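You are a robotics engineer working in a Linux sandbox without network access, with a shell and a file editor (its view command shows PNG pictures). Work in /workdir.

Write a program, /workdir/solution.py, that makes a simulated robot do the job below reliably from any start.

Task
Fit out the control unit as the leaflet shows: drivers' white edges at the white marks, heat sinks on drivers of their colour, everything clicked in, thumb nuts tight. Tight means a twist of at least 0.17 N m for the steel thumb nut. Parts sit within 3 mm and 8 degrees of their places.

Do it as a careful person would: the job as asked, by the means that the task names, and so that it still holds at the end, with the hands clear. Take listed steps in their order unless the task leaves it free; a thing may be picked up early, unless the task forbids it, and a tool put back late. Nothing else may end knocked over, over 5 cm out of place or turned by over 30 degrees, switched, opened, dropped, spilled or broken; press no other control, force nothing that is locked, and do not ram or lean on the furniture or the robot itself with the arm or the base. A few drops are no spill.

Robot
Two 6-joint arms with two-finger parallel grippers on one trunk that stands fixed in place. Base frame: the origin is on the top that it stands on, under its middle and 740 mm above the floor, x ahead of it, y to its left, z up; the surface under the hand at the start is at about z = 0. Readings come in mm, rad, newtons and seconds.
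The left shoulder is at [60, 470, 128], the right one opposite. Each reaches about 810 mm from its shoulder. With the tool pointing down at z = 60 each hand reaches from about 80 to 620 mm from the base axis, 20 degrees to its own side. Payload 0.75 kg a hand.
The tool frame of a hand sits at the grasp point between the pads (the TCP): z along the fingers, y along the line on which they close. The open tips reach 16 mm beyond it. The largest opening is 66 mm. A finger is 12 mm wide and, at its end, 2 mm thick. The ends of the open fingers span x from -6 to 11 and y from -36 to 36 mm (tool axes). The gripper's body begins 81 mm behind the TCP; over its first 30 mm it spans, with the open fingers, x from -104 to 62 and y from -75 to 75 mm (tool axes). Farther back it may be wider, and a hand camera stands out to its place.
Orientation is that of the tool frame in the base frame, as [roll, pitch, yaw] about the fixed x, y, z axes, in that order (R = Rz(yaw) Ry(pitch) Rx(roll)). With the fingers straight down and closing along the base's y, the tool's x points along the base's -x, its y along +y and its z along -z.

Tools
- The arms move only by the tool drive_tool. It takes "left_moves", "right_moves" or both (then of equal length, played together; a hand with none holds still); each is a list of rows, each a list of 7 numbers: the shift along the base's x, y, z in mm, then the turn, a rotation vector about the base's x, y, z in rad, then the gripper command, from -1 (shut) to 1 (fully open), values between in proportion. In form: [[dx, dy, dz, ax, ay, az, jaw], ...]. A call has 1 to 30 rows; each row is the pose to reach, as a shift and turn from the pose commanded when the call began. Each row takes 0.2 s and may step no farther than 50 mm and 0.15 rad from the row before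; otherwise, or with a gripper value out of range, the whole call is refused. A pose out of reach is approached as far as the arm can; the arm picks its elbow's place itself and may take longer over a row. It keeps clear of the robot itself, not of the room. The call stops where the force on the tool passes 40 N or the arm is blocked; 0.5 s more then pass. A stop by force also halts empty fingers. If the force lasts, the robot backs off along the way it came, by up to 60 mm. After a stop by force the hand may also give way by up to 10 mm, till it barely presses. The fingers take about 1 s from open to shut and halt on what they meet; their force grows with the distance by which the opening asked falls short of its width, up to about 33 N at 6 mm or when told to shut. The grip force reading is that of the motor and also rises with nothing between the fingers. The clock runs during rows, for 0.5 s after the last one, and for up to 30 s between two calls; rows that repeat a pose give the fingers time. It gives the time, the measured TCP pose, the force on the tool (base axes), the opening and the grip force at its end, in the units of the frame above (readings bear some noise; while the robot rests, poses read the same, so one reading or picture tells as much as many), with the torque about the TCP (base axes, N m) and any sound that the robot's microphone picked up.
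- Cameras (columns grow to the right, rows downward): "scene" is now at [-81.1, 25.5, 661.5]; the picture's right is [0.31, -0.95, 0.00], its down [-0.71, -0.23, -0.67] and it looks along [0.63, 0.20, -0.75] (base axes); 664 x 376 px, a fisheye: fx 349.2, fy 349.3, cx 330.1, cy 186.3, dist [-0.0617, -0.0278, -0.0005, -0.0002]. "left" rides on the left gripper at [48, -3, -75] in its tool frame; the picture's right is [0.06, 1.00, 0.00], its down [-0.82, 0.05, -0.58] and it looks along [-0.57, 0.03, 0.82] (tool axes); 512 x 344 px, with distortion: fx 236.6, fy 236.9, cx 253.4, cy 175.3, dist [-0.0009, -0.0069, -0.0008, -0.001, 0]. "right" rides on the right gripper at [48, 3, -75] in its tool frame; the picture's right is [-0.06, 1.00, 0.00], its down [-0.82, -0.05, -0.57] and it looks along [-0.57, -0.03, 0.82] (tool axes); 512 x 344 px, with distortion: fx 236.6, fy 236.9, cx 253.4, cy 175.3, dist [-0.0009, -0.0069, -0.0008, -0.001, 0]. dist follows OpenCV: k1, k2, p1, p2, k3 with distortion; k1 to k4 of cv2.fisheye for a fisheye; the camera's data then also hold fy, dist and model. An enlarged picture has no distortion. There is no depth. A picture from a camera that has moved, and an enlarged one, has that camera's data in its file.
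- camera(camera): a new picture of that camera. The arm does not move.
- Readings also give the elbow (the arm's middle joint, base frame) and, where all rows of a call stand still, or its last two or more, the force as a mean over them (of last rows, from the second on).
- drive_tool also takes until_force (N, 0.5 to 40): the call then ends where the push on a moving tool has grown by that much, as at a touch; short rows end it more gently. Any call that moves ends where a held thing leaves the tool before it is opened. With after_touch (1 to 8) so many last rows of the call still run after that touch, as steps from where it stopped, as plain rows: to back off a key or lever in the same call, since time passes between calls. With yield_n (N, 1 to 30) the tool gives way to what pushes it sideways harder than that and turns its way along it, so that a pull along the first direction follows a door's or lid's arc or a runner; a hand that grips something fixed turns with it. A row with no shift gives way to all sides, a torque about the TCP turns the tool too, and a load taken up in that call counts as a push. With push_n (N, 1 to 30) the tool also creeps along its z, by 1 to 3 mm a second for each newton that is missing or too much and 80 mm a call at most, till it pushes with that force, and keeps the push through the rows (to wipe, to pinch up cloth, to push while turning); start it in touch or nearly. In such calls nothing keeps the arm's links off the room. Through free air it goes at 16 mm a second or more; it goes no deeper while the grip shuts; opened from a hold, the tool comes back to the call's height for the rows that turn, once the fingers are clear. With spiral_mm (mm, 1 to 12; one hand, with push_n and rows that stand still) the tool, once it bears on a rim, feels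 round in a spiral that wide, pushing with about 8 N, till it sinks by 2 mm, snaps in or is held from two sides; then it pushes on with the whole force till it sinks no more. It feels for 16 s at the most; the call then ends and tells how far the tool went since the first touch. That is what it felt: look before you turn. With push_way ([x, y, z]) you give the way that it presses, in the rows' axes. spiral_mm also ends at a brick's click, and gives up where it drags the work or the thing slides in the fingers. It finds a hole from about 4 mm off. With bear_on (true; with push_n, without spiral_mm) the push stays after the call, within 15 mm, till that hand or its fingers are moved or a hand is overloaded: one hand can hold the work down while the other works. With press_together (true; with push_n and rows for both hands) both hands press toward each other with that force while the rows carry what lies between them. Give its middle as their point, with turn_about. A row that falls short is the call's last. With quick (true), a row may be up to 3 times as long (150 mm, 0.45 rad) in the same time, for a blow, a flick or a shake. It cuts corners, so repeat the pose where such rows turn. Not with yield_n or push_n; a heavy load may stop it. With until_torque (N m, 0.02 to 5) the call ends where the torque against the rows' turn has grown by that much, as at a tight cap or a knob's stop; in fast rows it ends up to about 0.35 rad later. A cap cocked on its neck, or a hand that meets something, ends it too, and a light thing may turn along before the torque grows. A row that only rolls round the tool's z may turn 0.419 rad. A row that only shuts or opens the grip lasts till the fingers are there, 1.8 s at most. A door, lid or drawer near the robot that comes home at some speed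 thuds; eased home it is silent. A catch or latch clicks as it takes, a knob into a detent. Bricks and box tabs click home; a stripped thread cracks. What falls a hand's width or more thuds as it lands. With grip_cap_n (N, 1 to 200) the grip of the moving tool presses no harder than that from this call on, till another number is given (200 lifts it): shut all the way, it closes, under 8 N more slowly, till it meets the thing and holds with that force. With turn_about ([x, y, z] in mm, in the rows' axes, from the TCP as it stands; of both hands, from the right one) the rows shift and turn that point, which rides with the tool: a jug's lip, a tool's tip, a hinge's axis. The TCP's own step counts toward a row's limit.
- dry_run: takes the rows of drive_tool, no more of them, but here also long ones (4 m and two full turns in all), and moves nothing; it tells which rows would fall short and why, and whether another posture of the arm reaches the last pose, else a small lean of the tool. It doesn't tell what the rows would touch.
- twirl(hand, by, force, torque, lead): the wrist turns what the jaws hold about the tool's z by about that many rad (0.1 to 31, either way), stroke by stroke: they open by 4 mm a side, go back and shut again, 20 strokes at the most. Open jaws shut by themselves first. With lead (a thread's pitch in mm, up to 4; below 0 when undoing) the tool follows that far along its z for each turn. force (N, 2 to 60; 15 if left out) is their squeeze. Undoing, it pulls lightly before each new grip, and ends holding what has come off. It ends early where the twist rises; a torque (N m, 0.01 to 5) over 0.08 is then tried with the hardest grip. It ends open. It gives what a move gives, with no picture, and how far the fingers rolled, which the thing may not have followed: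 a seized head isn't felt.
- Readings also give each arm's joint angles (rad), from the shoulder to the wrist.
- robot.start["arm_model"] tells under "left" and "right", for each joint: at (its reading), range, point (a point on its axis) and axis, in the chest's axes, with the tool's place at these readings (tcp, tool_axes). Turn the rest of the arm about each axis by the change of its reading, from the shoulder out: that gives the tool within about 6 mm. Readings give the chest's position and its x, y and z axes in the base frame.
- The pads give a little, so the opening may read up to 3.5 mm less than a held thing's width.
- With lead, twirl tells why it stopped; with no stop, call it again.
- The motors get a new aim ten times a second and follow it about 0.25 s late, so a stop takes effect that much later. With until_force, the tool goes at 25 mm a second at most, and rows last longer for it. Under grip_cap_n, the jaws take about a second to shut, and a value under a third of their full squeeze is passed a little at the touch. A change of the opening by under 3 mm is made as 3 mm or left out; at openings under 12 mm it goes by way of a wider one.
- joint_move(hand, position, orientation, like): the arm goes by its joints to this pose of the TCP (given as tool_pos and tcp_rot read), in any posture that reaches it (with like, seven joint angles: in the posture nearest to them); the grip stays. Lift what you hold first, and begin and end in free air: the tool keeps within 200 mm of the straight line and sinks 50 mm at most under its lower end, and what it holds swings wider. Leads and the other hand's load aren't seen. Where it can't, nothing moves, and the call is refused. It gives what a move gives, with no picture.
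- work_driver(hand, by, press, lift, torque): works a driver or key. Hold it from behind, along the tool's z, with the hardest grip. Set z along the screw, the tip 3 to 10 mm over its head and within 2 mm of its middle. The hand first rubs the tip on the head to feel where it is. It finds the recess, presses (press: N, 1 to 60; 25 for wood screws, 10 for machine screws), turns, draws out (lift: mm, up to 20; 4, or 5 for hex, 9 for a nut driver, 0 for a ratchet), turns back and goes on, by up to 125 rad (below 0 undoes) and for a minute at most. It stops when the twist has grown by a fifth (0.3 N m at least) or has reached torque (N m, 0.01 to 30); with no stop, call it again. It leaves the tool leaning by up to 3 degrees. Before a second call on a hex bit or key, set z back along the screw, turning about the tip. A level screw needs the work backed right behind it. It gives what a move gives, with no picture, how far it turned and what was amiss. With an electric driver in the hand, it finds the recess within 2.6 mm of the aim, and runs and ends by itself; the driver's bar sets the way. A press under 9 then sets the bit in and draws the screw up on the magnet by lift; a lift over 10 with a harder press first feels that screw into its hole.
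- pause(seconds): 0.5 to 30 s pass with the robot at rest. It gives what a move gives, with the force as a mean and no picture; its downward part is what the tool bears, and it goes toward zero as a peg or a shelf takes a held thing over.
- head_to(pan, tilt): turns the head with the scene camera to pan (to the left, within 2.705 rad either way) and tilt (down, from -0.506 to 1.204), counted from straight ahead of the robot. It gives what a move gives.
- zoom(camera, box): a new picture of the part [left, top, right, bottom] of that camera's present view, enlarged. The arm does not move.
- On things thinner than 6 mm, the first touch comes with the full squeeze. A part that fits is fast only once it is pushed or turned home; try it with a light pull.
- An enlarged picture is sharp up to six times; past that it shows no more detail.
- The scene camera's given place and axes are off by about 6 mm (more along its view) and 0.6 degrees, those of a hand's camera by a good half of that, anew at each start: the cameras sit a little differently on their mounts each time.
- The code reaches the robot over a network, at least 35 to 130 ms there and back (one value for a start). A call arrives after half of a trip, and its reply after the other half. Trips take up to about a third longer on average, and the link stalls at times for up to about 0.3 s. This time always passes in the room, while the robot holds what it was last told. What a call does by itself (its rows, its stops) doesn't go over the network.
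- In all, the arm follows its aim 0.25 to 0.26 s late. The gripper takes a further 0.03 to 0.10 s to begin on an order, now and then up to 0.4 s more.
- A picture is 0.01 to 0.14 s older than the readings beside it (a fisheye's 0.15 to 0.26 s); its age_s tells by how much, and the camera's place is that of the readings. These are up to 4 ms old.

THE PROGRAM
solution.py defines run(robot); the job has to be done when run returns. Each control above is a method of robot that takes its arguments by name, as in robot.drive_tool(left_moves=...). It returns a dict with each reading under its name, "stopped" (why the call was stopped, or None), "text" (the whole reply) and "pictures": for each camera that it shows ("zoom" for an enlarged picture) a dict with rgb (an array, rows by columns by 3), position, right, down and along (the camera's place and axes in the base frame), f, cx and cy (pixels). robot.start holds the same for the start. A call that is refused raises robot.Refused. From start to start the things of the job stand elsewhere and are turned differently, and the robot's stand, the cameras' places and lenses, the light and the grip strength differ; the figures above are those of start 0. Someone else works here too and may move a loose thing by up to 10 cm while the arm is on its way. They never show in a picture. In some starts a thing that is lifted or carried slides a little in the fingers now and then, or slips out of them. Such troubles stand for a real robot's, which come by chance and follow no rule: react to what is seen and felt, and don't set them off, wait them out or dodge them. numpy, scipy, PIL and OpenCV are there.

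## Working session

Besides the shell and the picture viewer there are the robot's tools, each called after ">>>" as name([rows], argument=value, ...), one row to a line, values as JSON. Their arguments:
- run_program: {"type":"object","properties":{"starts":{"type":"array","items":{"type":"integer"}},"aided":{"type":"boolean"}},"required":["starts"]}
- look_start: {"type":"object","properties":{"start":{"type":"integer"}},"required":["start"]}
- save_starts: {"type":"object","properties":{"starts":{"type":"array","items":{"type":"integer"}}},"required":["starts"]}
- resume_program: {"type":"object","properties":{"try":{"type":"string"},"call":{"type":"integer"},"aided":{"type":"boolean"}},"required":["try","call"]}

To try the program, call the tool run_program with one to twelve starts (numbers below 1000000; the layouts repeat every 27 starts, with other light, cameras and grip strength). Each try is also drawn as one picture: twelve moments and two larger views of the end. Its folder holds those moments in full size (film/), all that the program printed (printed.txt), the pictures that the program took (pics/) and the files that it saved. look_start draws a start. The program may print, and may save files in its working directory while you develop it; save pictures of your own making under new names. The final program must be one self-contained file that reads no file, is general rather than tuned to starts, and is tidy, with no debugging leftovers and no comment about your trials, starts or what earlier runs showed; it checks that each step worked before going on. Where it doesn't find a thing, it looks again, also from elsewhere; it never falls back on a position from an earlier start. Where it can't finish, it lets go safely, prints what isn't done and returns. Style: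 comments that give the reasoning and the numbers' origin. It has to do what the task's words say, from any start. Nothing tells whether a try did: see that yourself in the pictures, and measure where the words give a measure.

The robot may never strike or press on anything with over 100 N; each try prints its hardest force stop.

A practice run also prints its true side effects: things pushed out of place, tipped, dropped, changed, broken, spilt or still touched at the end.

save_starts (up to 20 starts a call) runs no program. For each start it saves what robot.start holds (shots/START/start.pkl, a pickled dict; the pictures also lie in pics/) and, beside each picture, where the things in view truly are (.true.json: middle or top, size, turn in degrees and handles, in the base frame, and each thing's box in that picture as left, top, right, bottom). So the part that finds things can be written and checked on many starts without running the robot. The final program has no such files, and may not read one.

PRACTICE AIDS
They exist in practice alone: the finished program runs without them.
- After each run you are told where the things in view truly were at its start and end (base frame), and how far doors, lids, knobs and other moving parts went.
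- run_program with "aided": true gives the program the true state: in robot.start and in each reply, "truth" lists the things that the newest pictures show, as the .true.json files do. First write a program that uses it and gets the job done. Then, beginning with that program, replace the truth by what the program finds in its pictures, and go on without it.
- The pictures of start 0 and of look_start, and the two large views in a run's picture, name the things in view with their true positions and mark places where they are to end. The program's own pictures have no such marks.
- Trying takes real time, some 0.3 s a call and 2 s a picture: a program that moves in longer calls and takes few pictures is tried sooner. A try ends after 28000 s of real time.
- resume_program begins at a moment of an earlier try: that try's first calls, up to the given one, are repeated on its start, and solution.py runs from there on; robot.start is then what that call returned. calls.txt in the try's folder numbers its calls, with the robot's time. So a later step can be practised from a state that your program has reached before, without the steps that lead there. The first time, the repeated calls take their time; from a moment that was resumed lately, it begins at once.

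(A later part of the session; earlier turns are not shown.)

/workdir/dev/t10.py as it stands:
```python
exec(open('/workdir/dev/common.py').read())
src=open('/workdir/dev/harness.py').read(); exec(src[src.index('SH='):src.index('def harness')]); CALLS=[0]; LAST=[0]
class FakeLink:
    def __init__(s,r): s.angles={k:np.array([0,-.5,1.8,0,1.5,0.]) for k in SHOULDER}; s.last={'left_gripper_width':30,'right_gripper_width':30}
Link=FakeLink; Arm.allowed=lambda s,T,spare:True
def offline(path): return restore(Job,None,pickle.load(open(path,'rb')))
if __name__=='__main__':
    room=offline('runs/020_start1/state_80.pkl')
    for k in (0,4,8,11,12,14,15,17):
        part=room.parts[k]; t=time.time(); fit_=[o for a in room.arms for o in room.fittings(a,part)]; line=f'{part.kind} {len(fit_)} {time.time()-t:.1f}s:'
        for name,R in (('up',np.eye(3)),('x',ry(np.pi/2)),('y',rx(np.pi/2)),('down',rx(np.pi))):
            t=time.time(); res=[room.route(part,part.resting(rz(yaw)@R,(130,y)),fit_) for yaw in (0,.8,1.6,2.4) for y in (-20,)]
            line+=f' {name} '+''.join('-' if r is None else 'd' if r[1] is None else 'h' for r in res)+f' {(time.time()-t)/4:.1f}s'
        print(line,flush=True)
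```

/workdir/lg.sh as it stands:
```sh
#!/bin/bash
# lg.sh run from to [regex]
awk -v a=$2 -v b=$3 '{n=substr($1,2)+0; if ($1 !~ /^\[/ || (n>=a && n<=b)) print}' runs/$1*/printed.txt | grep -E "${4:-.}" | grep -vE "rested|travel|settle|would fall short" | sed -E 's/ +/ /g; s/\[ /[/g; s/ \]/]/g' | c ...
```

```bash
cd /workdir && cat src/55_survey.py src/60_room.py
```

```text
# ------------------------------------------------------------------ the table, as the scene camera shows it

AREA = np.array([[-60, -640], [700, 640]])      # corners of the stretch of table that is searched
PLAN_SCALE = 1.5                                # pixels per mm, about what the enlarged pictures resolve


def scene_box(lens, points):
    """The box of the fisheye's picture that holds these points."""
    K = np.array([[lens['f'], 0, lens['cx']], [0, lens['fy'], lens['cy']], [0, 0, 1]])
    X = carry(inv(picture_pose(lens)), points)[None]
    at = cv2.fisheye.projectPoints(X, np.zeros(3), np.zeros(3), K, np.array(lens['dist'], float))[0][0]
    size = lens['rgb'].shape[1::-1]
    return [*np.clip(at.min(0), 0, size), *np.clip(at.max(0), 0, size)]


def stitched(lens, tiles):
    """Joins enlarged pictures into one view from the same place that looks straight down: a plan of the table."""
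    origin, tint = np.array(lens['position'], float), View(lens, EYE).tint
    height, width = ((AREA[1] - AREA[0]) * PLAN_SCALE).astype(int)
    T = pose([[0, -1, 0], [-1, 0, 0], [0, 0, -1]], origin)
    f, (cy, cx) = origin[2] * PLAN_SCALE, (AREA[1] - origin[:2]) * PLAN_SCALE
    total, weights = np.zeros((height, width, 3), np.float32), np.full((height, width), 1e-3, np.float32)
    for tile in tiles:
        H = (np.array([[tile['f'], 0, tile['cx']], [0, tile['f'], tile['cy']], [0, 0, 1]]) @ picture_pose(tile)[:3, :3].T
             @ T[:3, :3] @ np.linalg.inv([[f, 0, cx], [0, f, cy], [0, 0, 1]]))
        weight = np.outer(*(np.hanning(n) for n in tile['rgb'].shape[:2])).astype(np.float32) ** 2 * 1e6
        rgb = (tile['rgb'] / View(tile, EYE, tint).gain * np.exp(tint)).astype(np.float32)
        weight, rgb = (cv2.warpPerspective(image, H, (width, height), flags=cv2.INTER_LINEAR | cv2.WARP_INVERSE_MAP)
                       for image in (weight, rgb))
        total += rgb * weight[..., None]
        weights += weight
    return View({'rgb': total / weights[..., None], 'f': f, 'cx': cx, 'cy': cy}, T, tint)


def shared_out(things, fits):
    """Pairs things with fits from their rows, no two from the same column, for the greatest merit in all."""
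    rows, columns = linear_sum_assignment(np.array([[merit(found) for found in row] for row in fits]), maximize=True)
    return [(things[row], fits[row][column]) for row, column in zip(rows, columns)]


class Survey:
    """Finds things in a plan of the table by what its colours leave unexplained."""

    CELL = 2.0

    def __init__(self, plan):
        self.plan, size = plan, 1 / (self.CELL * PLAN_SCALE)
        self.like = likeness(cv2.resize(plan.rgb, None, fx=size, fy=size, interpolation=cv2.INTER_AREA), plan.gain)
        self.rays = plan.rays((np.indices(self.like.shape[:2]).reshape(2, -1).T[:, ::-1] + 0.5) / size - 0.5)
        # Only what lies on the mat counts, not the floor beside the table.
        mat = cv2.erode((self.like[..., 0, 0] > 0.6).astype(np.uint8), np.ones((7, 7)))
        beside = cv2.fillConvexPoly(np.ones(mat.shape, np.float32), cv2.convexHull(cv2.findNonZero(mat)), 0)
        self.ground, self.known = np.maximum(self.like[..., 0, :].max(2), beside), []
        # What reaches past the far end of the plan is the leaflet, a carton or the like.
        _, number = cv2.connectedComponents(cv2.morphologyEx((self.ground < 0.5).astype(np.uint8), cv2.MORPH_OPEN, np.ones((9, 9))))
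        self.clutter = grown(np.isin(number, number[:6][number[:6] > 0]) & (self.places()[..., 0] > 600), 3)

    def places(self, height=0.0):
        """Where each cell's ray comes down to that height."""
        origin = self.plan.origin
        return (origin + self.rays * (height - origin[2]) / self.rays[:, 2:]).reshape(*self.ground.shape, 3)

    def explain(self, shape, T, wholly=False, doubt=5.0):
        """From now on the colours of this body, or all that it covers, no longer count."""
        _, paint, _, body = (a.reshape(*self.ground.shape, -1)[..., 0] for a in cast([(shape, T)], self.plan.origin, self.rays))
        for p in np.unique(paint[body == 0]):
            covered = grown((paint == p) & (body == 0), doubt / self.CELL)
            self.ground = np.maximum(self.ground, covered * (1 if wholly else self.like[..., p, :].max(2)))
        self.known.append((shape, T))

    def excess(self, paint):
        return np.maximum(self.like[..., PAINT_NO[paint], :].max(2) - self.ground, 0) * ~self.clutter

    def peaks(self, paint, width, height, count):
        """The places, at that height, where a square so wide holds most of the paint."""
        cells = 2 * round(width / self.CELL / 2) + 1
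        amount, places = cv2.GaussianBlur(cv2.blur(self.excess(paint), (cells, cells)), (0, 0), cells / 5), []
        while len(places) < count and amount.max() > 0.03:
            at = np.unravel_index(amount.argmax(), amount.shape)
            places.append(self.places(height)[at])
            cv2.circle(amount, (int(at[1]), int(at[0])), int(1.2 * cells), 0, -1)
        return places

    def pale(self):
        return self.like[..., PAINT_NO['white'], 0] - self.ground > 0.25

    def leaflet(self):
        """Its foot is the longest straight line with white behind it and none before it, on something wider than a rack."""
        wide = cv2.morphologyEx((self.like[..., 0, :].max(2) < 0.5).astype(np.uint8), cv2.MORPH_OPEN, np.ones((45, 45)))
        points, feet = self.places()[self.pale() & grown(wide, 20)], []
        for yaw in np.arange(-60, 60, 0.5) * DEG:
            counts = np.histogram(points @ rz(yaw)[:, 0], 500, (0, 1000))[0]
            rise = np.convolve(counts, [1, 1, 1, 0, -1, -1, -1], 'same')
            feet.append((rise.max(), yaw, 2.0 * rise.argmax()))
        rise, yaw, distance = max(feet)
        if rise * self.CELL ** 2 / 6 < 220:
            raise Trouble('the leaflet is not in view')
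        across, along, _ = (points @ rz(yaw)).T
        along = along[(across > distance) & (across < distance + 8)]
        middles = np.arange(-600, 600, 2)
        inside = np.array([(np.abs(along - middle) < 215).sum() for middle in middles])
        return pose(rz(yaw)) @ shift(distance, np.median(middles[inside == inside.max()]))

    def unit(self, parts):
        """The unit with these parts on it. Also corrects the camera's height, which the unit's apparent size tells."""
        shape = Shape(UNIT.solids + [solid.moved(part.seat) for part in parts for solid in part.shape.solids if solid.radius > 5], 1.5)
        found = self.best(shape, self.peaks('pcb', 100, PCB_TOP, 2), 1, 50, 10)
        if found:
            found = fit(self.plan, shape, found.T, stiffness([10, 10, 10, 0.5, 0.5, 3]), 3)
        if not found or found.score < 0.3:
            raise Trouble('the unit is not in view')
        self.plan.T = shift(z=-found.T[2, 3]) @ self.plan.T
        return flat(*found.T[:2, 3], yaw_of(found.T))

    def best(self, shape, places, turns, spread, rise=3.0):
        """The best fit of something large that stands on the table near one of these places."""
        fits = [locate(self.plan, shape, [flat(*place[:2], yaw) for yaw in np.arange(0, 360 / turns, 6) * DEG], spread,
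                       [6, 6, rise, 0.5, 0.5, 5], self.known) for place in places]
        return max(fits, key=merit, default=None)

    def racks(self):
        """Each rack with its pose."""
        _, _, sizes, middles = cv2.connectedComponentsWithStats(grown(self.pale(), 2).astype(np.uint8))
        large = [k for k in np.argsort(-sizes[:, cv2.CC_STAT_AREA])[1:5] if sizes[k, cv2.CC_STAT_AREA] * self.CELL ** 2 > 3000]
        places = [self.places()[int(middles[k, 1]), int(middles[k, 0])] for k in large]
        shapes = (FUSE_RACK, DRIVER_RACK)
        fits = [[self.best(shape, [place], 1, 40) for place in places] for shape in shapes]
        return [(shape, found.T) for shape, found in shared_out(shapes, fits) if found.share > 0.3]

    def parts(self, parts, unit_pose):
        """Gives each of these parts the best of the spots of its colour, no two parts the same spot."""
        origin = self.plan.origin
        for colour in dict.fromkeys(part.colour for part in parts):
            rivals, spots = [part for part in parts if part.colour == colour], []
            for place in self.peaks(colour, max(part.shape.radius for part in rivals) * 1.1, 8, len(rivals) + 5):
                # What shows against the unit's top has fallen onto it.
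                higher = spot_under(place + (origin - place) * PCB_TOP / (origin[2] - 8), unit_pose)
                spots.append(higher if higher[2] else place * [1, 1, 0])
            fits = [[locate(self.plan, part.shape, part.usual_poses(spot), 12, [4, 4, 3, 8, 8, 10], self.known, tries=3)
                     for spot in spots] for part in rivals]
            for part in rivals:
                part.hints = part.hints[:1] + spots[:len(rivals) + 2]
            yield from shared_out(rivals, fits)

# ------------------------------------------------------------------ where everything is, and moving through it

def nearest(points, bodies, beyond=60.0):
    """Least distance of the points from the (shape, pose) pairs, or beyond if that is less."""
    for shape, T in bodies:
        local = (points - T[:3, 3]) @ T[:3, :3]
        local = local[((local > shape.low - beyond) & (local < shape.high + beyond)).all(1)]
        if len(local):
            beyond = min(beyond, shape.distance(local).min())
    return beyond


class Room:
    """The arms, the unit, the parts and what stands about."""

    def __init__(self, robot):
        self.link = Link(robot)
        self.arms = [Arm(self.link, side, robot.start['pictures'][side]) for side in SHOULDER]
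        self.parts = parts_in_order()
        self.unit = self.leaflet = None
        self.racks = {}                 # shape: pose
        self.fixed = [(ARM_BASE, shift(*place[:2])) for place in SHOULDER.values()] + [(HEAD_POST, EYE)]

    def other(self, arm):
        return self.arms[arm is self.arms[0]]

    def holder(self, part):
        return next((arm for arm in self.arms if arm.held is part), None)

    def seated(self, but=None):
        return [(part.shape, self.unit @ part.seat) for part in self.parts if part.seated and part is not but]

    def bodies(self, but=None):
        """All that stands on the table."""
        loose = [(part.shape, part.T) for part in self.parts if part.T is not None and part is not but]
        return [(UNIT, self.unit), (LEAFLET, self.leaflet), *self.racks.items(), *self.seated(but), *loose, *self.fixed]

    def clearance(self, arm, q, opening, bodies, load=None):
        """How near the fingers with their load come to the bodies, and how near the rest of the arm comes to
        them or to the table."""
        T = arm.place(q)
        on_fingers, on_hand = (carry(T, points) for points in hand_points(round(opening)))
        if load is not None:
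            on_fingers = np.vstack([on_fingers, carry(T, load)])
        elbow = SHOULDER[arm.side] + UPPER_ARM * (rz(q[0]) @ ry(q[1] + ELBOW_BEND))[:, 2]
        forearm = np.linspace(elbow, carry(T, (0, 0, -HAND)), 12)
        # A stud could pass between the hand's points, so the unit's corners are tried against the hand too.
        studs = carry(self.unit, [(side * POST_X, BACK_ROW, STUD_TOP) for side in SIDES])
        return nearest(on_fingers, bodies, 30), min(nearest(on_hand, bodies), on_hand[:, 2].min(), nearest(studs, [(HAND_BODY, T)]),
                                                    nearest(forearm, [(LEAFLET, self.leaflet)], 130) - 65)

    def home(self, arm, waist):
        """Joint angles with the hand drawn in and high up, where it can turn freely."""
        q = arm.solve(pose(DOWN, SHOULDER[arm.side] * [1, 1, 0] + [230, 0, 260]))
        return np.r_[waist, q[1:5], 0.0]

    def travel(self, arm, goal):
        """Takes the hand to the goal, as high as it has to go over what lies between; by way of home if need be."""
        other = self.other(arm)
        bodies = self.bodies() + [(HAND_BODY, other.T), *other.bodies()]
        load = None if arm.held is None else carry(arm.grip, arm.held.shape.edge_at[::12])
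        opening, start = max(arm.opening, 33 * (arm.jaw + 1)), arm.q

        def raised(q, rise):
            return np.clip(q + wrap(arm.solve(arm.within_reach(shift(z=rise) @ arm.place(q))) - q), *ENDS) if rise else q

        def room_at(q):
            points = carry(arm.place(q), TIP[None] if load is None else np.vstack([TIP, load]))
            return min(*self.clearance(arm, q, opening, bodies, load), points[:, 2].min() - 5)

        def over(stations):
            """The way through the stations, raised where it is tight, and the least room along it."""
            line = [start]
            for a, b in zip(stations, stations[1:]):
                steps = max(np.abs(b - a).max() / 0.12, norm(arm.place(a)[:3, 3] - arm.place(b)[:3, 3]) / 25)
                line += list(np.linspace(a, b, int(steps) + 2)[1:])
            rises = [next((rise for rise in range(0, 160, 15) if room_at(raised(q, rise)) > 18), 0) for q in line]
            # The hand trails its aim by more than a row, so it goes up two rows early and comes down two late.
            rises = [max(rises[max(k - 2, 0):k + 3]) for k in range(len(line))]
            middle = [raised(q, rise) for q, rise in zip(line, rises)]
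            up = [raised(start, rise) for rise in range(15, rises[0], 15)]
            down = [raised(goal, rise) for rise in range(0, rises[-1], 15)][::-1]
            return [*up, *middle[:1] * 2, *middle[1:], *middle[-1:], *down], min(map(room_at, middle + up[1:] + down[:-2]))

        here, there = (np.r_[self.home(arm, q[0])[:5], q[5]] for q in (start, goal))
        enough, tried = min(15, room_at(start) - 2, room_at(goal) - 2), []
        for stations in ([start, goal], [start, there, goal], [start, here, goal], [start, here, there, goal]):
            tried.append(over(stations))
            if tried[-1][1] > max(enough, 5):
                break
        way, room = max(tried, key=lambda entry: entry[1])
        log('  travel', arm.side, len(tried), len(way), room)
        if room < min(enough, 3):
            raise Trouble(f'the {arm.side} hand has no free way')
        arm.aim, arm.bias = arm.aim + arm.bias, np.zeros(6)
        arm.follow(way)

    def park(self, arm):
        """Out of the way of the other arm."""
        if abs(arm.q[0]) > 0.1 or norm(arm.q[1:5] - self.home(arm, 0)[1:5]) > 0.2:
            self.travel(arm, np.r_[self.home(arm, 0)[:5], arm.q[5]])

    # -------------------------------------------------------------- the scene camera

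    def plan_view(self):
        """A plan of the table, taken with both arms swung out of the picture."""
        for arm in self.arms:
            if self.unit is not None:
                self.park(arm)
            arm.follow([self.home(arm, 0.9 * np.sign(SHOULDER[arm.side][1]))])
        self.link.do('head_to', pan=0.0, tilt=1.0)
        lens = self.link.robot.camera(camera='scene')['pictures']['scene']
        corners = [[(x, y, 0) for x in xs for y in (y0, y0 + 360)] for xs in ((-40, 310), (280, 680)) for y0 in (-660, -340, -20, 300)]
        plan = stitched(lens, [self.link.zoom('scene', scene_box(lens, points)) for points in corners])
        for arm in self.arms:
            arm.follow([self.home(arm, 0)])
        return plan

    def survey(self):
        """Finds the unit, what stands about and every part that is still loose."""
        survey = Survey(self.plan_view())
        for shape, T in self.fixed:
            survey.explain(shape, T, wholly=True, doubt=12)
        self.unit = survey.unit([part for part in self.parts if part.seated])
        for shape, T in [(UNIT, self.unit), *self.seated()]:
            survey.explain(shape, T)
        self.leaflet = survey.leaflet()
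        survey.explain(LEAFLET, self.leaflet, wholly=True, doubt=8)
        self.racks = dict(survey.racks())
        for shape, T in self.racks.items():
            survey.explain(shape, T)
        loose = [part for part in self.parts if not part.seated and not self.holder(part)]
        for part in loose:
            part.T = None
            if part.kind == 'bridge':
                found = survey.best(part.shape, survey.peaks(part.colour, 100, BRIDGE_TOP, 2), 2, 60)
                if found and found.share > 0.3:
                    survey.explain(part.shape, found.T)
                    part.T = found.T
        for part, found in survey.parts([part for part in loose if part.kind != 'bridge'], self.unit):
            if found.share > 0.1 and found.score > 0.2:
                part.T = found.T

    # -------------------------------------------------------------- calibration

    def calibrate_eye(self, arm):
        """Finds how the camera really sits on the hand from the fingers that it sees."""
        tool = inv(arm.mount)
        prior = adjoint(tool).T @ stiffness([2.5, 2.5, 4, 0.2, 0.2, 0.2]) @ adjoint(tool)
        for width in (66, 20):
            arm.open_to(width)
            view = arm.look(carry(arm.T, [TIP + [0, side * width / 2, -10] for side in SIDES]), 16)
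            view.T = EYE
            found = max((fit(view, fingers(round(arm.opening, 1)), shift(z=depth) @ tool, prior, reach, expected=tool)
                         for depth, reach in ((0, 1), (0, 5), (-5, 4), (5, 4))), key=lambda f: f.score)
            log('eye', arm.side, found.score, gap(inv(arm.mount), found.T))
            if found.score > 0.35:
                tool, prior = found.T, prior + found.info
                arm.eye = inv(tool)

    def viewpoints(self, arm, point, distance, count):
        """Postures that show a point well from about that distance and differ as much as they can."""
        random, bodies, postures = np.random.default_rng(0), self.bodies(), []
        for _ in range(600):
            # The fingers leave free the part of the picture that lies less than 25 degrees off their direction.
            R = rotation([*random.uniform(-0.75, 0.75, 2), 0]) @ DOWN @ rz(random.uniform(-np.pi, np.pi))
            camera = point - random.uniform(0.89, 1.11) * distance * R @ ry(-16 * DEG)[:, 2]
            q = arm.solve(pose(R, camera - R @ arm.eye[:3, 3]))
            if slack(q) > 0.15 and camera[2] > point[2] + 0.73 * distance and np.greater(self.clearance(arm, q, 66, bodies), (29, 50)).all():
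                if cast(bodies, camera, unit(point - camera)[None])[0][0] > norm(point - camera) - 35:
                    postures.append(q)
        if not postures:
            return []
        chosen = [min(postures, key=lambda q: abs(q[3]) + abs(q[4] - 1.3) + abs(q[5]))]
        while len(chosen) < min(count, len(postures)):
            chosen.append(max(postures, key=lambda q: min(norm((q - c) * [1, 2, 2, 2, 2, 0.6]) for c in chosen)))
        return sorted(chosen, key=lambda q: q[5])

    def calibrate_arm(self, arm):
        """The joints read up to 5 degrees wrong. Views of the unit from several postures tell by how much."""
        arm.open_to(66)
        middle = shift(z=PCB_TOP)
        for q in self.viewpoints(arm, carry(self.unit, middle[:3, 3]), 243, 7):
            self.travel(arm, q)
            arm.follow([q] * 3)
            view = arm.look(carry(self.unit, middle[:3, 3]), 125)
            found = locate(view, UNIT, [self.unit @ pose(rz(a * DEG)) for a in (-8, -4, 0, 4, 8)], 50, [30, 30, 20, 5, 5, 8],
                           blind=arm.bodies(), level=False, tries=3)
            found = fit(view, UNIT, found.T, stiffness([30, 30, 30, 5, 5, 5]), 3, arm.bodies(), arm.bodies(), most=1200)
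            log('unit view', arm.side, found.score, found.count, gap(self.unit, found.T))
            if found.score > 0.45:
                arm.sights.append((arm.q, inv(arm.T) @ found.T @ middle, self.unit @ middle))
                arm.calibrate()
        if len(arm.sights) < 4:
            raise Trouble(f'the {arm.side} hand has too few good views of the unit')
        self.park(arm)

    def set_up(self):
        for arm in self.arms:
            # Drawing in first keeps the hand clear of whatever stands in front of it.
            arm.follow([np.r_[arm.q[0], self.home(arm, 0)[1:5], arm.q[5]], self.home(arm, 0)])
            self.calibrate_eye(arm)
        self.survey()
        for arm in self.arms[::-1]:
            self.calibrate_arm(arm)
```

```bash
cd /workdir && for s in 0 1 2 4 6 7 8 9; do d=runs/056_start$s; echo $s $(stat -c %y $d/solution.py | cut -c12-19) $(ls -t $d/state_*.pkl | tail -1 | xargs stat -c %y | cut -c12-19) $(stat -c %y $d/printed.txt | cut -c12-19) $(stat -c %y $d/film.png | cut -c12-19); done; df -h /workdir | tail -1; du -sh runs
```

```text
0 04:08:42 04:11:01 04:37:16 00:00:00
1 04:08:49 04:11:04 04:56:27 00:00:00
2 04:08:25 04:10:48 04:53:08 00:00:00
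4 04:08:26 04:10:50 04:42:40 00:00:00
6 04:08:49 04:11:01 04:42:53 00:00:00
7 04:08:24 04:10:36 04:43:58 00:00:00
8 04:08:25 04:10:45 04:56:47 00:00:00
9 04:08:48 04:11:01 04:39:23 00:00:00
/dev/vda        252G  3.5G   78G   5% /
2.1G	runs
```

```bash
cd /workdir && cat src/40_vision.py src/45_search.py
```

```text
# ------------------------------------------------------------------ fitting shapes to pictures

# On log colours: shadows change all three channels alike, so brightness counts less than hue.
HUE_FIRST = 1.5 * np.eye(3) - np.full((3, 3), 1.0 / 3)


class View:
    """A picture without distortion and the pose T of its camera (x right, y down, z along the view).

    tint is the camera's colour cast; the exposure is the picture's own, and the mat in it tells that.
    """

    def __init__(self, picture, T, tint=None):
        self.rgb = cv2.GaussianBlur(picture['rgb'].astype(np.float32), (0, 0), 0.8)
        self.height, self.width = self.rgb.shape[:2]
        self.f, self.centre, self.T = picture['f'], np.array([picture['cx'], picture['cy']]), T
        cast_on_mat = np.log(self.rgb[::6, ::6].reshape(-1, 3) + 1) - np.log(PAINT_RGB[0])
        level = cast_on_mat.mean(1)
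        hue = cast_on_mat - level[:, None]
        if tint is None:
            tint = np.zeros(3)
            for width in (0.2, 0.15, 0.1, 0.06, 0.04):
                weight = np.exp(-((hue - tint) ** 2).sum(1) / width ** 2) * (level > -0.6)
                tint = weight @ hue / (weight.sum() + 1e-9)
        on_mat = (np.linalg.norm(hue - tint, axis=1) < 0.06) & (level > -0.7)
        self.tint, self.gain = tint, np.exp(tint + (np.percentile(level[on_mat], 65) if on_mat.mean() > 0.03 else 0.1))

    @property
    def origin(self):
        return self.T[:3, 3]

    def project(self, points):
        X = (points - self.origin) @ self.T[:3, :3]
        return self.centre + self.f * X[..., :2] / np.maximum(X[..., 2:], 1e-3)

    def rays(self, pixels):
        return unit(np.c_[(pixels - self.centre) / self.f, np.ones(len(pixels))]) @ self.T[:3, :3].T

    def inside(self, pixels, border=0.0):
        return ((pixels >= border) & (pixels <= [self.width - 1 - border, self.height - 1 - border])).all(-1)

    def scale(self, point):
        """Pixels per mm at that point."""
        return self.f / max(1.0, (point - self.origin) @ self.T[:3, 2])

    def sample(self, pixels, image=None):
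        pixels = np.asarray(pixels, np.float32)
        return cv2.remap(self.rgb if image is None else image, pixels[..., 0], pixels[..., 1], cv2.INTER_LINEAR,
                         borderMode=cv2.BORDER_REPLICATE)


class Outline:
    """The edge points of a shape at pose T that a view should show, and the colour step expected at each."""

    def __init__(self, view, shape, T, others=(), most=700, blind=()):
        R = T[:3, :3]
        P = carry(T, shape.edge_at)
        sight = (P - view.origin) @ R
        front_a, front_b = (sight * shape.face_a).sum(1) < 0, (sight * shape.face_b).sum(1) < 0
        drawn = (front_a != front_b) | (front_a & shape.edge_sharp)
        index = np.flatnonzero(drawn & view.inside(view.project(P), 4) & ((P - view.origin) @ view.T[:3, 2] > 10))
        index = index[np.linspace(0, len(index) - 1, min(len(index), 2 * most)).astype(int)]
        P, n = P[index], len(index)
        at = view.project(P)
        along = unit(view.project(P + 0.1 * shape.edge_way[index] @ R.T) - at)
        across = np.c_[-along[:, 1], along[:, 0]]
        # One ray at the edge tells whether it is hidden; one to each side tells what it separates.
        rays = view.rays(np.vstack([at, at + 1.5 * across, at - 1.5 * across]))
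        depth, paint, normal, body = cast([(shape, T), *others], view.origin, rays)
        colour = np.log(shaded(paint, normal) + 10)
        a, b = slice(n, 2 * n), slice(2 * n, None)
        self.crease = (paint[a] == paint[b]) & (body[a] == body[b])
        own, steel = (body == 0) & (paint != PAINT_NO['mat']), paint == PAINT_NO['steel']
        keep = (depth[:n] > np.linalg.norm(P - view.origin, axis=1) - 0.15) & (own[a] | own[b])
        keep &= ~self.crease | ((normal[a] * normal[b]).sum(1) < 0.85)
        # Where the outline of what hides the shape is itself unsure, stay a few pixels away from it.
        if blind and n:
            for side in (-6, 6):
                for way in (across, along):
                    keep &= cast(blind, view.origin, view.rays(at + side * way))[0] > np.linalg.norm(P - view.origin, axis=1) + 3
        self.index, self.points, self.across = index[keep], shape.edge_at[index[keep]], across[keep]
        self.crease, self.change = self.crease[keep], ((colour[a] - colour[b]) @ HUE_FIRST)[keep]
        # Which of two faces of one colour is the brighter depends on the lamps, and so does the look of steel.
        self.unsigned = self.crease | (np.linalg.norm(self.change, axis=1) < 0.15) | (steel[a] | steel[b])[keep]

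    def match(self, view, T, reach):
        """Looks up to reach pixels across each edge for its colour step: pixel, offset and strength (0 to 1)."""
        at = view.project(carry(T, self.points))
        stride = max(1.0, reach / 12)
        count = int(np.ceil(reach / stride)) + 2
        offsets = np.arange(-count, count + 1) * stride
        line = view.sample(at[:, None] + offsets[:, None] * self.across[:, None])
        rise = ((line[:, 2:] - line[:, :-2]) / (line.mean(1, keepdims=True) + 10)) @ HUE_FIRST
        size = np.linalg.norm(rise, axis=2)
        answer = (rise * unit(self.change)[:, None]).sum(2)
        answer *= np.clip(answer / (size + 1e-6) * 1.4, 0, 1)
        answer[self.unsigned] = size[self.unsigned]
        enough = np.where(self.unsigned, 0.12, np.clip(0.3 * np.linalg.norm(self.change, axis=1), 0.08, 0.3))[:, None]
        before, mid, after = answer[:, :-2], answer[:, 1:-1], answer[:, 2:]
        offsets = offsets[2:-2]
        merit = np.tanh(mid / enough) * ((mid >= before) & (mid > after)) * np.exp(-0.7 * (offsets / reach) ** 2)
        rows, k = np.arange(len(at)), merit.argmax(1)
        before, mid, after = before[rows, k], mid[rows, k], after[rows, k]
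        fine = np.clip(0.5 * (before - after) / np.minimum(before - 2 * mid + after, -1e-6), -1, 1)
        strength = np.tanh(np.maximum(mid - 0.02, 0) / enough[:, 0]) * (merit[rows, k] > 0)
        return at, offsets[k] + fine * stride, strength


def pixel_slopes(view, T, points, across):
    """How far each edge moves across itself in the picture for a small step of the pose T."""
    X = (carry(T, points) - view.origin) @ view.T[:3, :3]
    slope = np.c_[across, -(across * X[:, :2]).sum(1) / X[:, 2]] * (view.f / X[:, 2:])
    slope = slope @ view.T[:3, :3].T @ T[:3, :3]
    return np.c_[slope, np.cross(points, slope)]


class Fit:
    """A pose T, the share of the expected edges found there, their number, and T's information matrix."""

    def __init__(self, T, score=0.0, count=0, info=np.zeros((6, 6))):
        self.T, self.score, self.count, self.info = T, score, count, info


def stiffness(sigmas, axes=np.eye(3)):
    """Information matrix of spreads (3 in mm, 3 in degrees) that are given along the rows of axes."""
    A = np.kron(np.eye(2), axes)
    return A.T @ np.diag(1 / (np.array(sigmas, float) * [1, 1, 1, DEG, DEG, DEG]) ** 2) @ A


def adjoint(T):
    """Takes a small step in the axes of pose T to the same motion as a step of the frame that T is given in."""
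    R = T[:3, :3]
    return np.block([[R, np.cross(T[:3, 3], R.T).T], [np.zeros((3, 3)), R]])


def fit(view, shape, T, prior, reach=2.0, others=(), blind=(), expected=None, most=700):
    """Pulls the shape's edges onto the picture's, from up to reach mm away.

    prior is an information matrix in the shape's axes that ties the pose to expected (T if left out).
    """
    expected = T if expected is None else expected
    reach = float(np.clip(reach * view.scale(carry(T, shape.middle)), 3, 60))
    reaches = [reach]
    while reaches[-1] > 2.5:
        reaches.append(max(2.5, reaches[-1] * 0.6))
    for reach in reaches + [2.0]:
        outline = Outline(view, shape, T, others, most, blind)
        if len(outline.points) < 12:
            return Fit(T)
        at, offset, strength = outline.match(view, T, reach)
        # Creases of bevels lie close together and mislead from afar; neighbouring points err alike,
        # so all together count as some 60 independent ones.
        trust = np.where(outline.crease, 0.15 if reach > 5 else 0.5, 1.0)
        spread = max(0.4, reach / 5)
        for _ in range(4):
            miss = offset + ((at - view.project(carry(T, outline.points))) * outline.across).sum(1)
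            weight = trust * strength / (1 + (miss / (1.5 * spread)) ** 2) ** 2 * min(1, 60 / len(miss)) / spread ** 2
            J = pixel_slopes(view, T, outline.points, outline.across)
            info = J.T @ (J * weight[:, None])
            T = T @ step(np.linalg.solve(info + prior, J.T @ (weight * miss) + prior @ gap(T, expected)))
    score = (trust * np.minimum(1, 1.5 * strength) * np.exp(-(miss / 1.2) ** 2)).sum() / trust.sum()
    return Fit(T, score, len(miss), info)


def best_fit(view, shape, starts, *how):
    """The best of the fits from these poses. Seen from one side, wrong poses fit nearly as well as the true one,
    so the others have to fit clearly better than the first, which is the likeliest."""
    fits = [fit(view, shape, T, *how) for T in starts]
    return max(fits, key=lambda found: found.score + 0.08 * (found is fits[0]))


# ------------------------------------------------------------------ searching for shapes by their colours

# How bright a face may be, against its paint: one that looks up, and one that is upright or in a shadow.
SHADES = np.tile([[0.62, 0.8, 1.0, 1.25], [0.28, 0.4, 0.56, 0.78]], (len(PAINTS), 1, 1))
SHADES[PAINT_NO['steel'], 0] = 0.7, 1.0, 1.45, 2.1       # it may mirror a lamp
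EDGE_WORTH = 0.6        # mm2 of the right colour that each cell along a right edge is worth, per mm of its length


def likeness(colours, gain):
    """How well each colour fits each paint, lit and shaded, from 0 to 1: shape (..., paints, 2)."""
    expected = np.log(np.minimum(255, PAINT_RGB[:, None, None] * SHADES[..., None] * gain) + 12).reshape(-1, 3)
    grey = np.ones(3) / np.sqrt(3)
    hue = expected - np.log(gain)
    hue -= hue.mean(1, keepdims=True)
    strength = np.linalg.norm(hue, axis=1, keepdims=True)
    along = unit(hue + [1e-3, 0, -1e-3])
    # Gloss washes a colour out but hardly shifts its hue, hence the wider spread along it.
    axes = np.stack([along / (0.06 + 0.25 * strength), np.cross(grey, along) / (0.06 + 0.08 * strength),
                     np.broadcast_to(grey / 0.35, along.shape)], 1).astype(np.float32)
    centres, costs = (axes @ expected[..., None]).astype(np.float32), []
    for some in np.array_split(np.log(colours.reshape(-1, 3).astype(np.float32) + 12), colours.size // 12000 + 1):
        miss = axes @ some.T - centres
        costs.append((miss * miss).sum(1).reshape(2 * len(PAINTS), SHADES.shape[2], -1).min(1).T)
    return np.exp(-np.vstack(costs) / 2).reshape(*colours.shape[:-1], len(PAINTS), 2)


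def grown(mask, cells):
    size = 2 * int(round(cells)) + 1
    return cv2.dilate(mask.astype(np.uint8), cv2.getStructuringElement(cv2.MORPH_ELLIPSE, (size, size))) > 0


def ridges(image, least):
    """How clearly an image of log colours shows an edge, from 0 to 1, for each of 6 directions."""
    gx, gy = (cv2.Sobel(image.astype(np.float32), cv2.CV_32F, *order, scale=0.25) for order in ((1, 0), (0, 1)))
    size, angle = np.sqrt((gx * gx + gy * gy).mean(2)), np.arctan2(2 * (gx * gy).sum(2), (gx * gx - gy * gy).sum(2))
    return [np.clip(size / least - 0.4, 0, 1) * np.maximum(np.cos(angle - k * np.pi / 3), 0) ** 2 for k in range(6)]


def drawing(paint, normal, body):
    """An image in which all faces differ."""
    return np.dstack([np.log(PAINT_RGB[paint]), normal, 0.5 * (body >= 0)])


class Patch:
    """A square of cells round a point of a view, and for each paint what a cell gains from being of that paint
    rather than the mat or one of the known bodies, whose places may be off by doubt mm.

    Colours don't tell white on white or green on green. With edges, those that no known body has gain too.
    """

    def __init__(self, view, centre, radius, spread, known, doubt, edges):
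        self.view, self.centre, self.cell = view, centre, max(radius / 20, (radius + spread) / 70)
        self.half, self.rim = int((radius + spread) / self.cell) + 4, int(radius / self.cell) + 3
        sight = unit(centre - view.origin)
        right = unit(np.cross(view.T[:3, 1], sight))
        k = np.arange(-self.half, self.half + 1) * self.cell
        self.points = centre + k[None, :, None] * right + k[:, None, None] * np.cross(sight, right)
        self.rays = unit(self.points - view.origin)
        at = view.project(self.points)
        blur = 0.35 * self.cell * view.scale(centre)
        colours = np.mean([view.sample(at + blur * np.array(corner)) for corner in itertools.product((-1, 0, 1), repeat=2)], 0)
        like = likeness(colours, view.gain)
        depth, paint, normal, body = (a.reshape(len(k), len(k), *a.shape[1:]) for a in cast(known, view.origin, self.rays.reshape(-1, 3)))
        ground = like[..., 0, :].max(2)
        for p in np.unique(paint[body >= 0]):
            ground = np.maximum(ground, like[..., p, :].max(2) * grown((paint == p) & (body >= 0), doubt / self.cell))
        self.open = view.inside(at) & ~grown(depth < norm(centre - view.origin) - radius, 1)
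        self.gain = (like - ground[..., None, None]) * self.open[..., None, None]
        self.edges = []
        if edges:
            for seen, expected in zip(ridges(np.log(colours + 10), 0.08), ridges(drawing(paint, normal, body), 0.05)):
                new = seen * self.open * np.where(grown(expected > 0.3, 1), 0.25, 1)
                self.edges.append(cv2.GaussianBlur(cv2.dilate(new, np.ones((3, 3))), (0, 0), 1) - 0.12)

    def stencil(self, shape, T, window):
        """Weights on the gains: the shape's faces and edges, and against them its main paint in a band outside it."""
        rays = self.rays[window]
        _, paint, normal, body = (a.reshape(*rays.shape[:2], *a.shape[1:]) for a in cast([(shape, T)], self.view.origin, rays.reshape(-1, 3)))
        face = np.where(body < 0, -1, 2 * paint + (normal[..., 2] < 0.55))
        gain, inside = self.gain.reshape(*self.open.shape, -1), face >= 0
        beyond = -np.clip(self.gain[..., shape.solids[0].paint, :].max(2), 0, 1)
        layers = [(gain[..., f], face == f) for f in np.unique(face[inside])] + [(beyond, grown(inside, 3) & ~grown(inside, 0.6))]
        if self.edges:
            layers += [(seen, EDGE_WORTH / self.cell * drawn) for seen, drawn in zip(self.edges, ridges(drawing(paint, normal, body), 0.15))]
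        return layers, inside

    def best_place(self, shape, T, level):
        """Slides the shape, which T has at the patch's centre, to where it gains most: gain (mm2) and pose."""
        window = (slice(self.half - self.rim, self.half + self.rim + 1),) * 2
        total = sum(cv2.matchTemplate(np.ascontiguousarray(gain, np.float32), mask.astype(np.float32), cv2.TM_CCORR)
                    for gain, mask in self.stencil(shape, T, window)[0])
        row, column = np.unravel_index(total.argmax(), total.shape)
        way = self.points[row + self.rim, column + self.rim] - self.view.origin
        way = way * ((self.centre - self.view.origin)[2] / way[2] if level else 1)
        return total.max() * self.cell ** 2, shift(*(self.view.origin + way - self.centre)) @ T

    def judge(self, shape, T):
        """The gain (mm2) of the shape at T, and its share of the shape's visible area."""
        layers, inside = self.stencil(shape, T, (slice(None),) * 2)
        total = sum((gain * mask).sum() for gain, mask in layers)
        return total * self.cell ** 2, total / max((inside & self.open).sum(), 0.3 * inside.sum(), 1)


def merit(found):
    return found.gain * (0.05 + found.score)


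def locate(view, shape, guesses, spread, sigmas, known=(), blind=(), doubt=3.0, level=True, tries=4, edges=False):
    """The best fit of a shape that lies within spread mm of one of the guesses, which share their place.

    sigmas say how far the edges may pull it from there, in the base frame's axes. With level, it is slid along
    the table rather than across the view. The fit also carries the gain and share of its colours.
    """
    known = [*known, *blind]
    centre = carry(guesses[0], shape.middle)
    for spread in [spread] + [shape.radius / 3] * bool(spread > 0.1 * norm(centre - view.origin)):
        patch, found = Patch(view, centre, shape.radius, spread, known, doubt, edges), []
        for T in guesses:
            lift = np.array([0, 0, carry(T, shape.middle)[2] - centre[2]]) * level
            sight = unit(centre - view.origin)
            along = sight * lift[2] / min(sight[2], -0.2)
            found.append(patch.best_place(shape, shift(*(centre + along - carry(T, shape.middle))) @ T, level))
        found.sort(key=lambda entry: -entry[0])
        centre = carry(found[0][1], shape.middle)
        guesses = [T for _, T in found[:max(12, len(found) // 8)]]
    fits = []
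    for _, T in found[:tries]:
        prior = stiffness(sigmas, T[:3, :3])
        result = fit(view, shape, T, prior, 2.5 * patch.cell, known, blind, most=250)
        result.gain, result.share = patch.judge(shape, result.T)
        fits.append(result)
    return max(fits, key=merit)
```

```bash
cd /workdir && W=150 ./lg.sh 056_start2 120 260 '^\[' | grep -vE "trim|calibrate" | head -50; echo; W=150 ./lg.sh 056_start4 890 1060 '^\[' | grep -E "PLAN|see |TROUBLE|rack" | head -30; cat dev/t19.py
```

```text
[121] unit 0.76 457 [0.05 0.1 -0.08 -0.03 0.01 0.05] z -0.34
[121] held red driver 0.91 229 [-0.05 0.04 -0.68 0.43 -0.87 0.02] opening 23.8
[121] before 0.88
[121] miss [0.31 -0.11 -0. 0.03 -0.37 -0.5] 4.53
[122] height [0.74 -1.45 6.64 -0.3 -0.7 -0.69] [-4.9, 6.3, 7.8]
[123] height [0.84 -1.42 6.55 -0.41 -0.76 -0.4] [-4.3, 6.6, 9.6]
[124] HEARD snap
[124] height [-2.26 0.45 1.13 -0.85 0.83 1.14] [7.3, -3.4, 5.8]
[124] sounds ['snap']
[128] unit 0.71 212 [-2.01 0.09 -0.16 0.09 -0.01 0.25] z -0.51
[128] seated red driver 0.94 296 [0.02 -0.14 1.83 -1.43 -0.44 -0.15]
[129] TRUE red motor driver [-43.42 22.48 52.58] yaw 0 tilt 0
[129] CHECKPOINT red driver
[136] see green driver 24 0.15 -0.09 [326.64 -138.21 6.46] moved [3.63 -4.26 -1.54] tilt 4.82
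[136] see green driver 570 0.26 0.09 [325.15 -140.95 13.43] moved [2.13 -7. 5.43] tilt 39.96
[141] rack 0.82 221 [-1.06 1.91 -1.16 -0. -0.01 0.]
[141] see green driver 24 0.06 -0.4 [220.76 252.71 6.44] moved [3.6 -1.47 -1.56] tilt 0.83
[141] see green driver 570 0.18 0.1 [219.33 255.36 14.11] moved [2.17 1.18 6.11] tilt 1.67
[146] see green driver 24 0.2 -0.08 [325.83 -137.12 9.47] moved [-10.9 18.4 1.47] tilt 10.13
[146] see green driver 570 0.13 0.05 [329.19 -135.42 12.25] moved [-7.54 20.09 4.25] tilt 34.51
[150] see green driver 24 0.14 -0.04 [326.15 -137.61 5.78] moved [-18.43 -17.38 -2.22] tilt 4.95
[150] see green driver 570 0.23 0.05 [325.36 -139.89 11.35] moved [-19.22 -19.66 3.35] tilt 40.77
[154] rack 0.82 746 [-1.82 -2.56 5.42 0. 0. 0.]
[154] see green driver 24 0.16 -0.54 [257.13 -177.23 6.83] moved [-3.16 -60.71 -1.17] tilt 10.74
[154] see green driver 570 0.0 -0.53 [255.53 -179.73 12.27] moved [-4.75 -63.21 4.27] tilt 6.24
[158] rack 0.79 554 [-0.2 0.24 -2.03 -0. 0. -0.]
[158] see green driver 24 0.0 -0.5 [257.92 -217.85 3.39] moved [-1.59 -21.34 -4.61] tilt 11.16
[158] see green driver 570 0.09 -0.19 [263.56 -218.35 11.29] moved [4.05 -21.84 3.29] tilt 5.34
[162] rack 0.83 428 [1.29 -0.41 -2.28 -0. -0. -0.]
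[162] see green driver 24 0.03 -0.72 [257.93 -103.28 5.84] moved [-3.13 -66.76 -2.16] tilt 1.41
[162] see green driver 570 0.01 -0.73 [255.44 -101.32 9.12] moved [-5.62 -64.8 1.12] tilt 1.44
[167] rack 0.91 752 [-0.64 0.22 -1.43 0. 0.01 -0.]
[167] see green driver 24 0.17 -0.21 [322.86 458.89 6.63] moved [69.58 62.46 -1.37] tilt 6.5
[167] see green driver 570 0.19 0.16 [319.5 452.22 14.8] moved [66.22 55.8 6.8] tilt 33.57
[171] rack 0.89 381 [-0.42 0.7 -2.34 -0. 0.01 0.]
[171] see green driver 24 0.23 -0.04 [268.87 463.04 7.85] moved [27.52 -12.48 -0.15] tilt 8.3
[171] see green driver 570 0.23 0.67 [176.25 535.67 16.64] moved [-65.1 60.15 8.64] tilt 45.41
[175] rack 0.91 329 [0.38 -0.21 -2.1 -0. -0. 0.]
[175] see green driver 24 0.13 -0.6 [265.96 325.21 7.87] moved [0.74 7.89 -0.13] tilt 6.17
[175] see green driver 570 0.2 -0.32 [264.6 372.76 12.73] moved [-0.61 55.43 4.73] tilt 4.74
[179] see green driver 24 0.0 -0.27 [309.4 184.96 48.8] moved [-49.15 34.56 -1.4] tilt 0.0
[179] see green driver 570 0.25 0.45 [411.95 183.82 52.92] moved [53.41 33.41 2.72] tilt 29.71
[183] see green driver 24 0.28 0.24 [531.97 149.75 52.67] moved [95.92 19.15 2.47] tilt 8.26
[183] see green driver 570 0.5 0.41 [529.03 147.05 58.73] moved [92.98 16.46 8.53] tilt 43.67
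[183] PLAN green driver 3 left 1 4.96 13.73 right 7.2 9.78
[188] see green driver 24 0.0 0.0 [555.84 118.19 6.6] moved [26.81 -28.86 -52.13] tilt 0.0
[188] see green driver 570 0.0 0.0 [552.16 137.16 12.65] moved [23.12 -9.9 -46.09] tilt 48.49
[188] TROUBLE the green driver is not where it was
[211] see green driver 24 0.15 -0.05 [325.15 -139.96 7.59] moved [2.13 -6.01 -0.41] tilt 12.55
[211] see green driver 570 0.32 0.07 [322.47 -138.86 11.79] moved [-0.54 -4.91 3.79] tilt 39.73

[904] PLAN steel nut 2 right 1 0.0 0.14 right 0.0 0.02
[910] see steel nut 2 0.0 -0.85 [205.64 -303.2 6.49] moved [0.98 -12.99 -0.26] tilt 0.0
[910] see steel nut 90 0.0 -0.01 [210.3 -305.54 6.52] moved [5.64 -15.33 -0.23] tilt 0.0
[910] TROUBLE the steel nut is not where it was
[928] PLAN steel nut 2 right 1 0.0 0.19 right 0.0 0.07
[932] see steel nut 2 0.73 0.6 [326.99 -241.24 8.54] moved [-0.21 -1.29 1.04] tilt 0.04
[935] see steel nut 1 0.65 0.61 [326.59 -241.69 8.86] moved [-0.41 -0.45 0.32] tilt 0.06
[950] PLAN steel nut 3 left 1 0.0 0.11 left 0.0 0.02
[957] see steel nut 2 0.92 0.71 [219.28 -0.69 5.98] moved [-0.09 -0.51 -0.54] tilt 0.04
[960] see steel nut 1 0.76 0.51 [219.04 -0.82 6.13] moved [-0.24 -0.13 0.15] tilt 0.04
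[1057] see steel nut 2 0.4 -0.22 [231.62 -127.11 2.44] moved [-16.31 6.66 -5.56] tilt 6.39
[1057] see steel nut 90 0.0 -0.01 [272.92 -111.03 6.52] moved [24.99 22.74 -1.48] tilt 0.0
# t19 run state calls [partidx]: crops round the held part (or round that part's seat), raw and with overlay
exec(open('/workdir/dev/t10.py').read().split("if __name__")[0])
run=glob.glob(f'/workdir/runs/{sys.argv[1]}*')[0]; D=load_views(run); room=offline(f'{run}/state_{sys.argv[2]}.pkl'); ims=[]
half=float(sys.argv[5]) if len(sys.argv)>5 else 22
for call in map(int,sys.argv[3].split(',')):
    v=[v for v in D['views'] if v['call']==call][-1]; view=view_of(v); F=(fingers(round(v['opening']*2)/2),v['tool'])
    b=[(UNIT,v['unit']),F]+[(p.shape,v['unit']@p.seat) for p in room.parts if p.seated]
    if v['held'] is not None: b.append((room.parts[v['held']].shape,v['tool']@v['grip']))
    else: p=room.parts[int(sys.argv[4])]; b.append((p.shape,v['unit']@p.seat))
    X=carry(b[-1][1],b[-1][0].middle)
    ims+=[label(crop(view,X,half,[],300),str(call)),crop(view,X,half,b,300)]
grid(ims,4)
```

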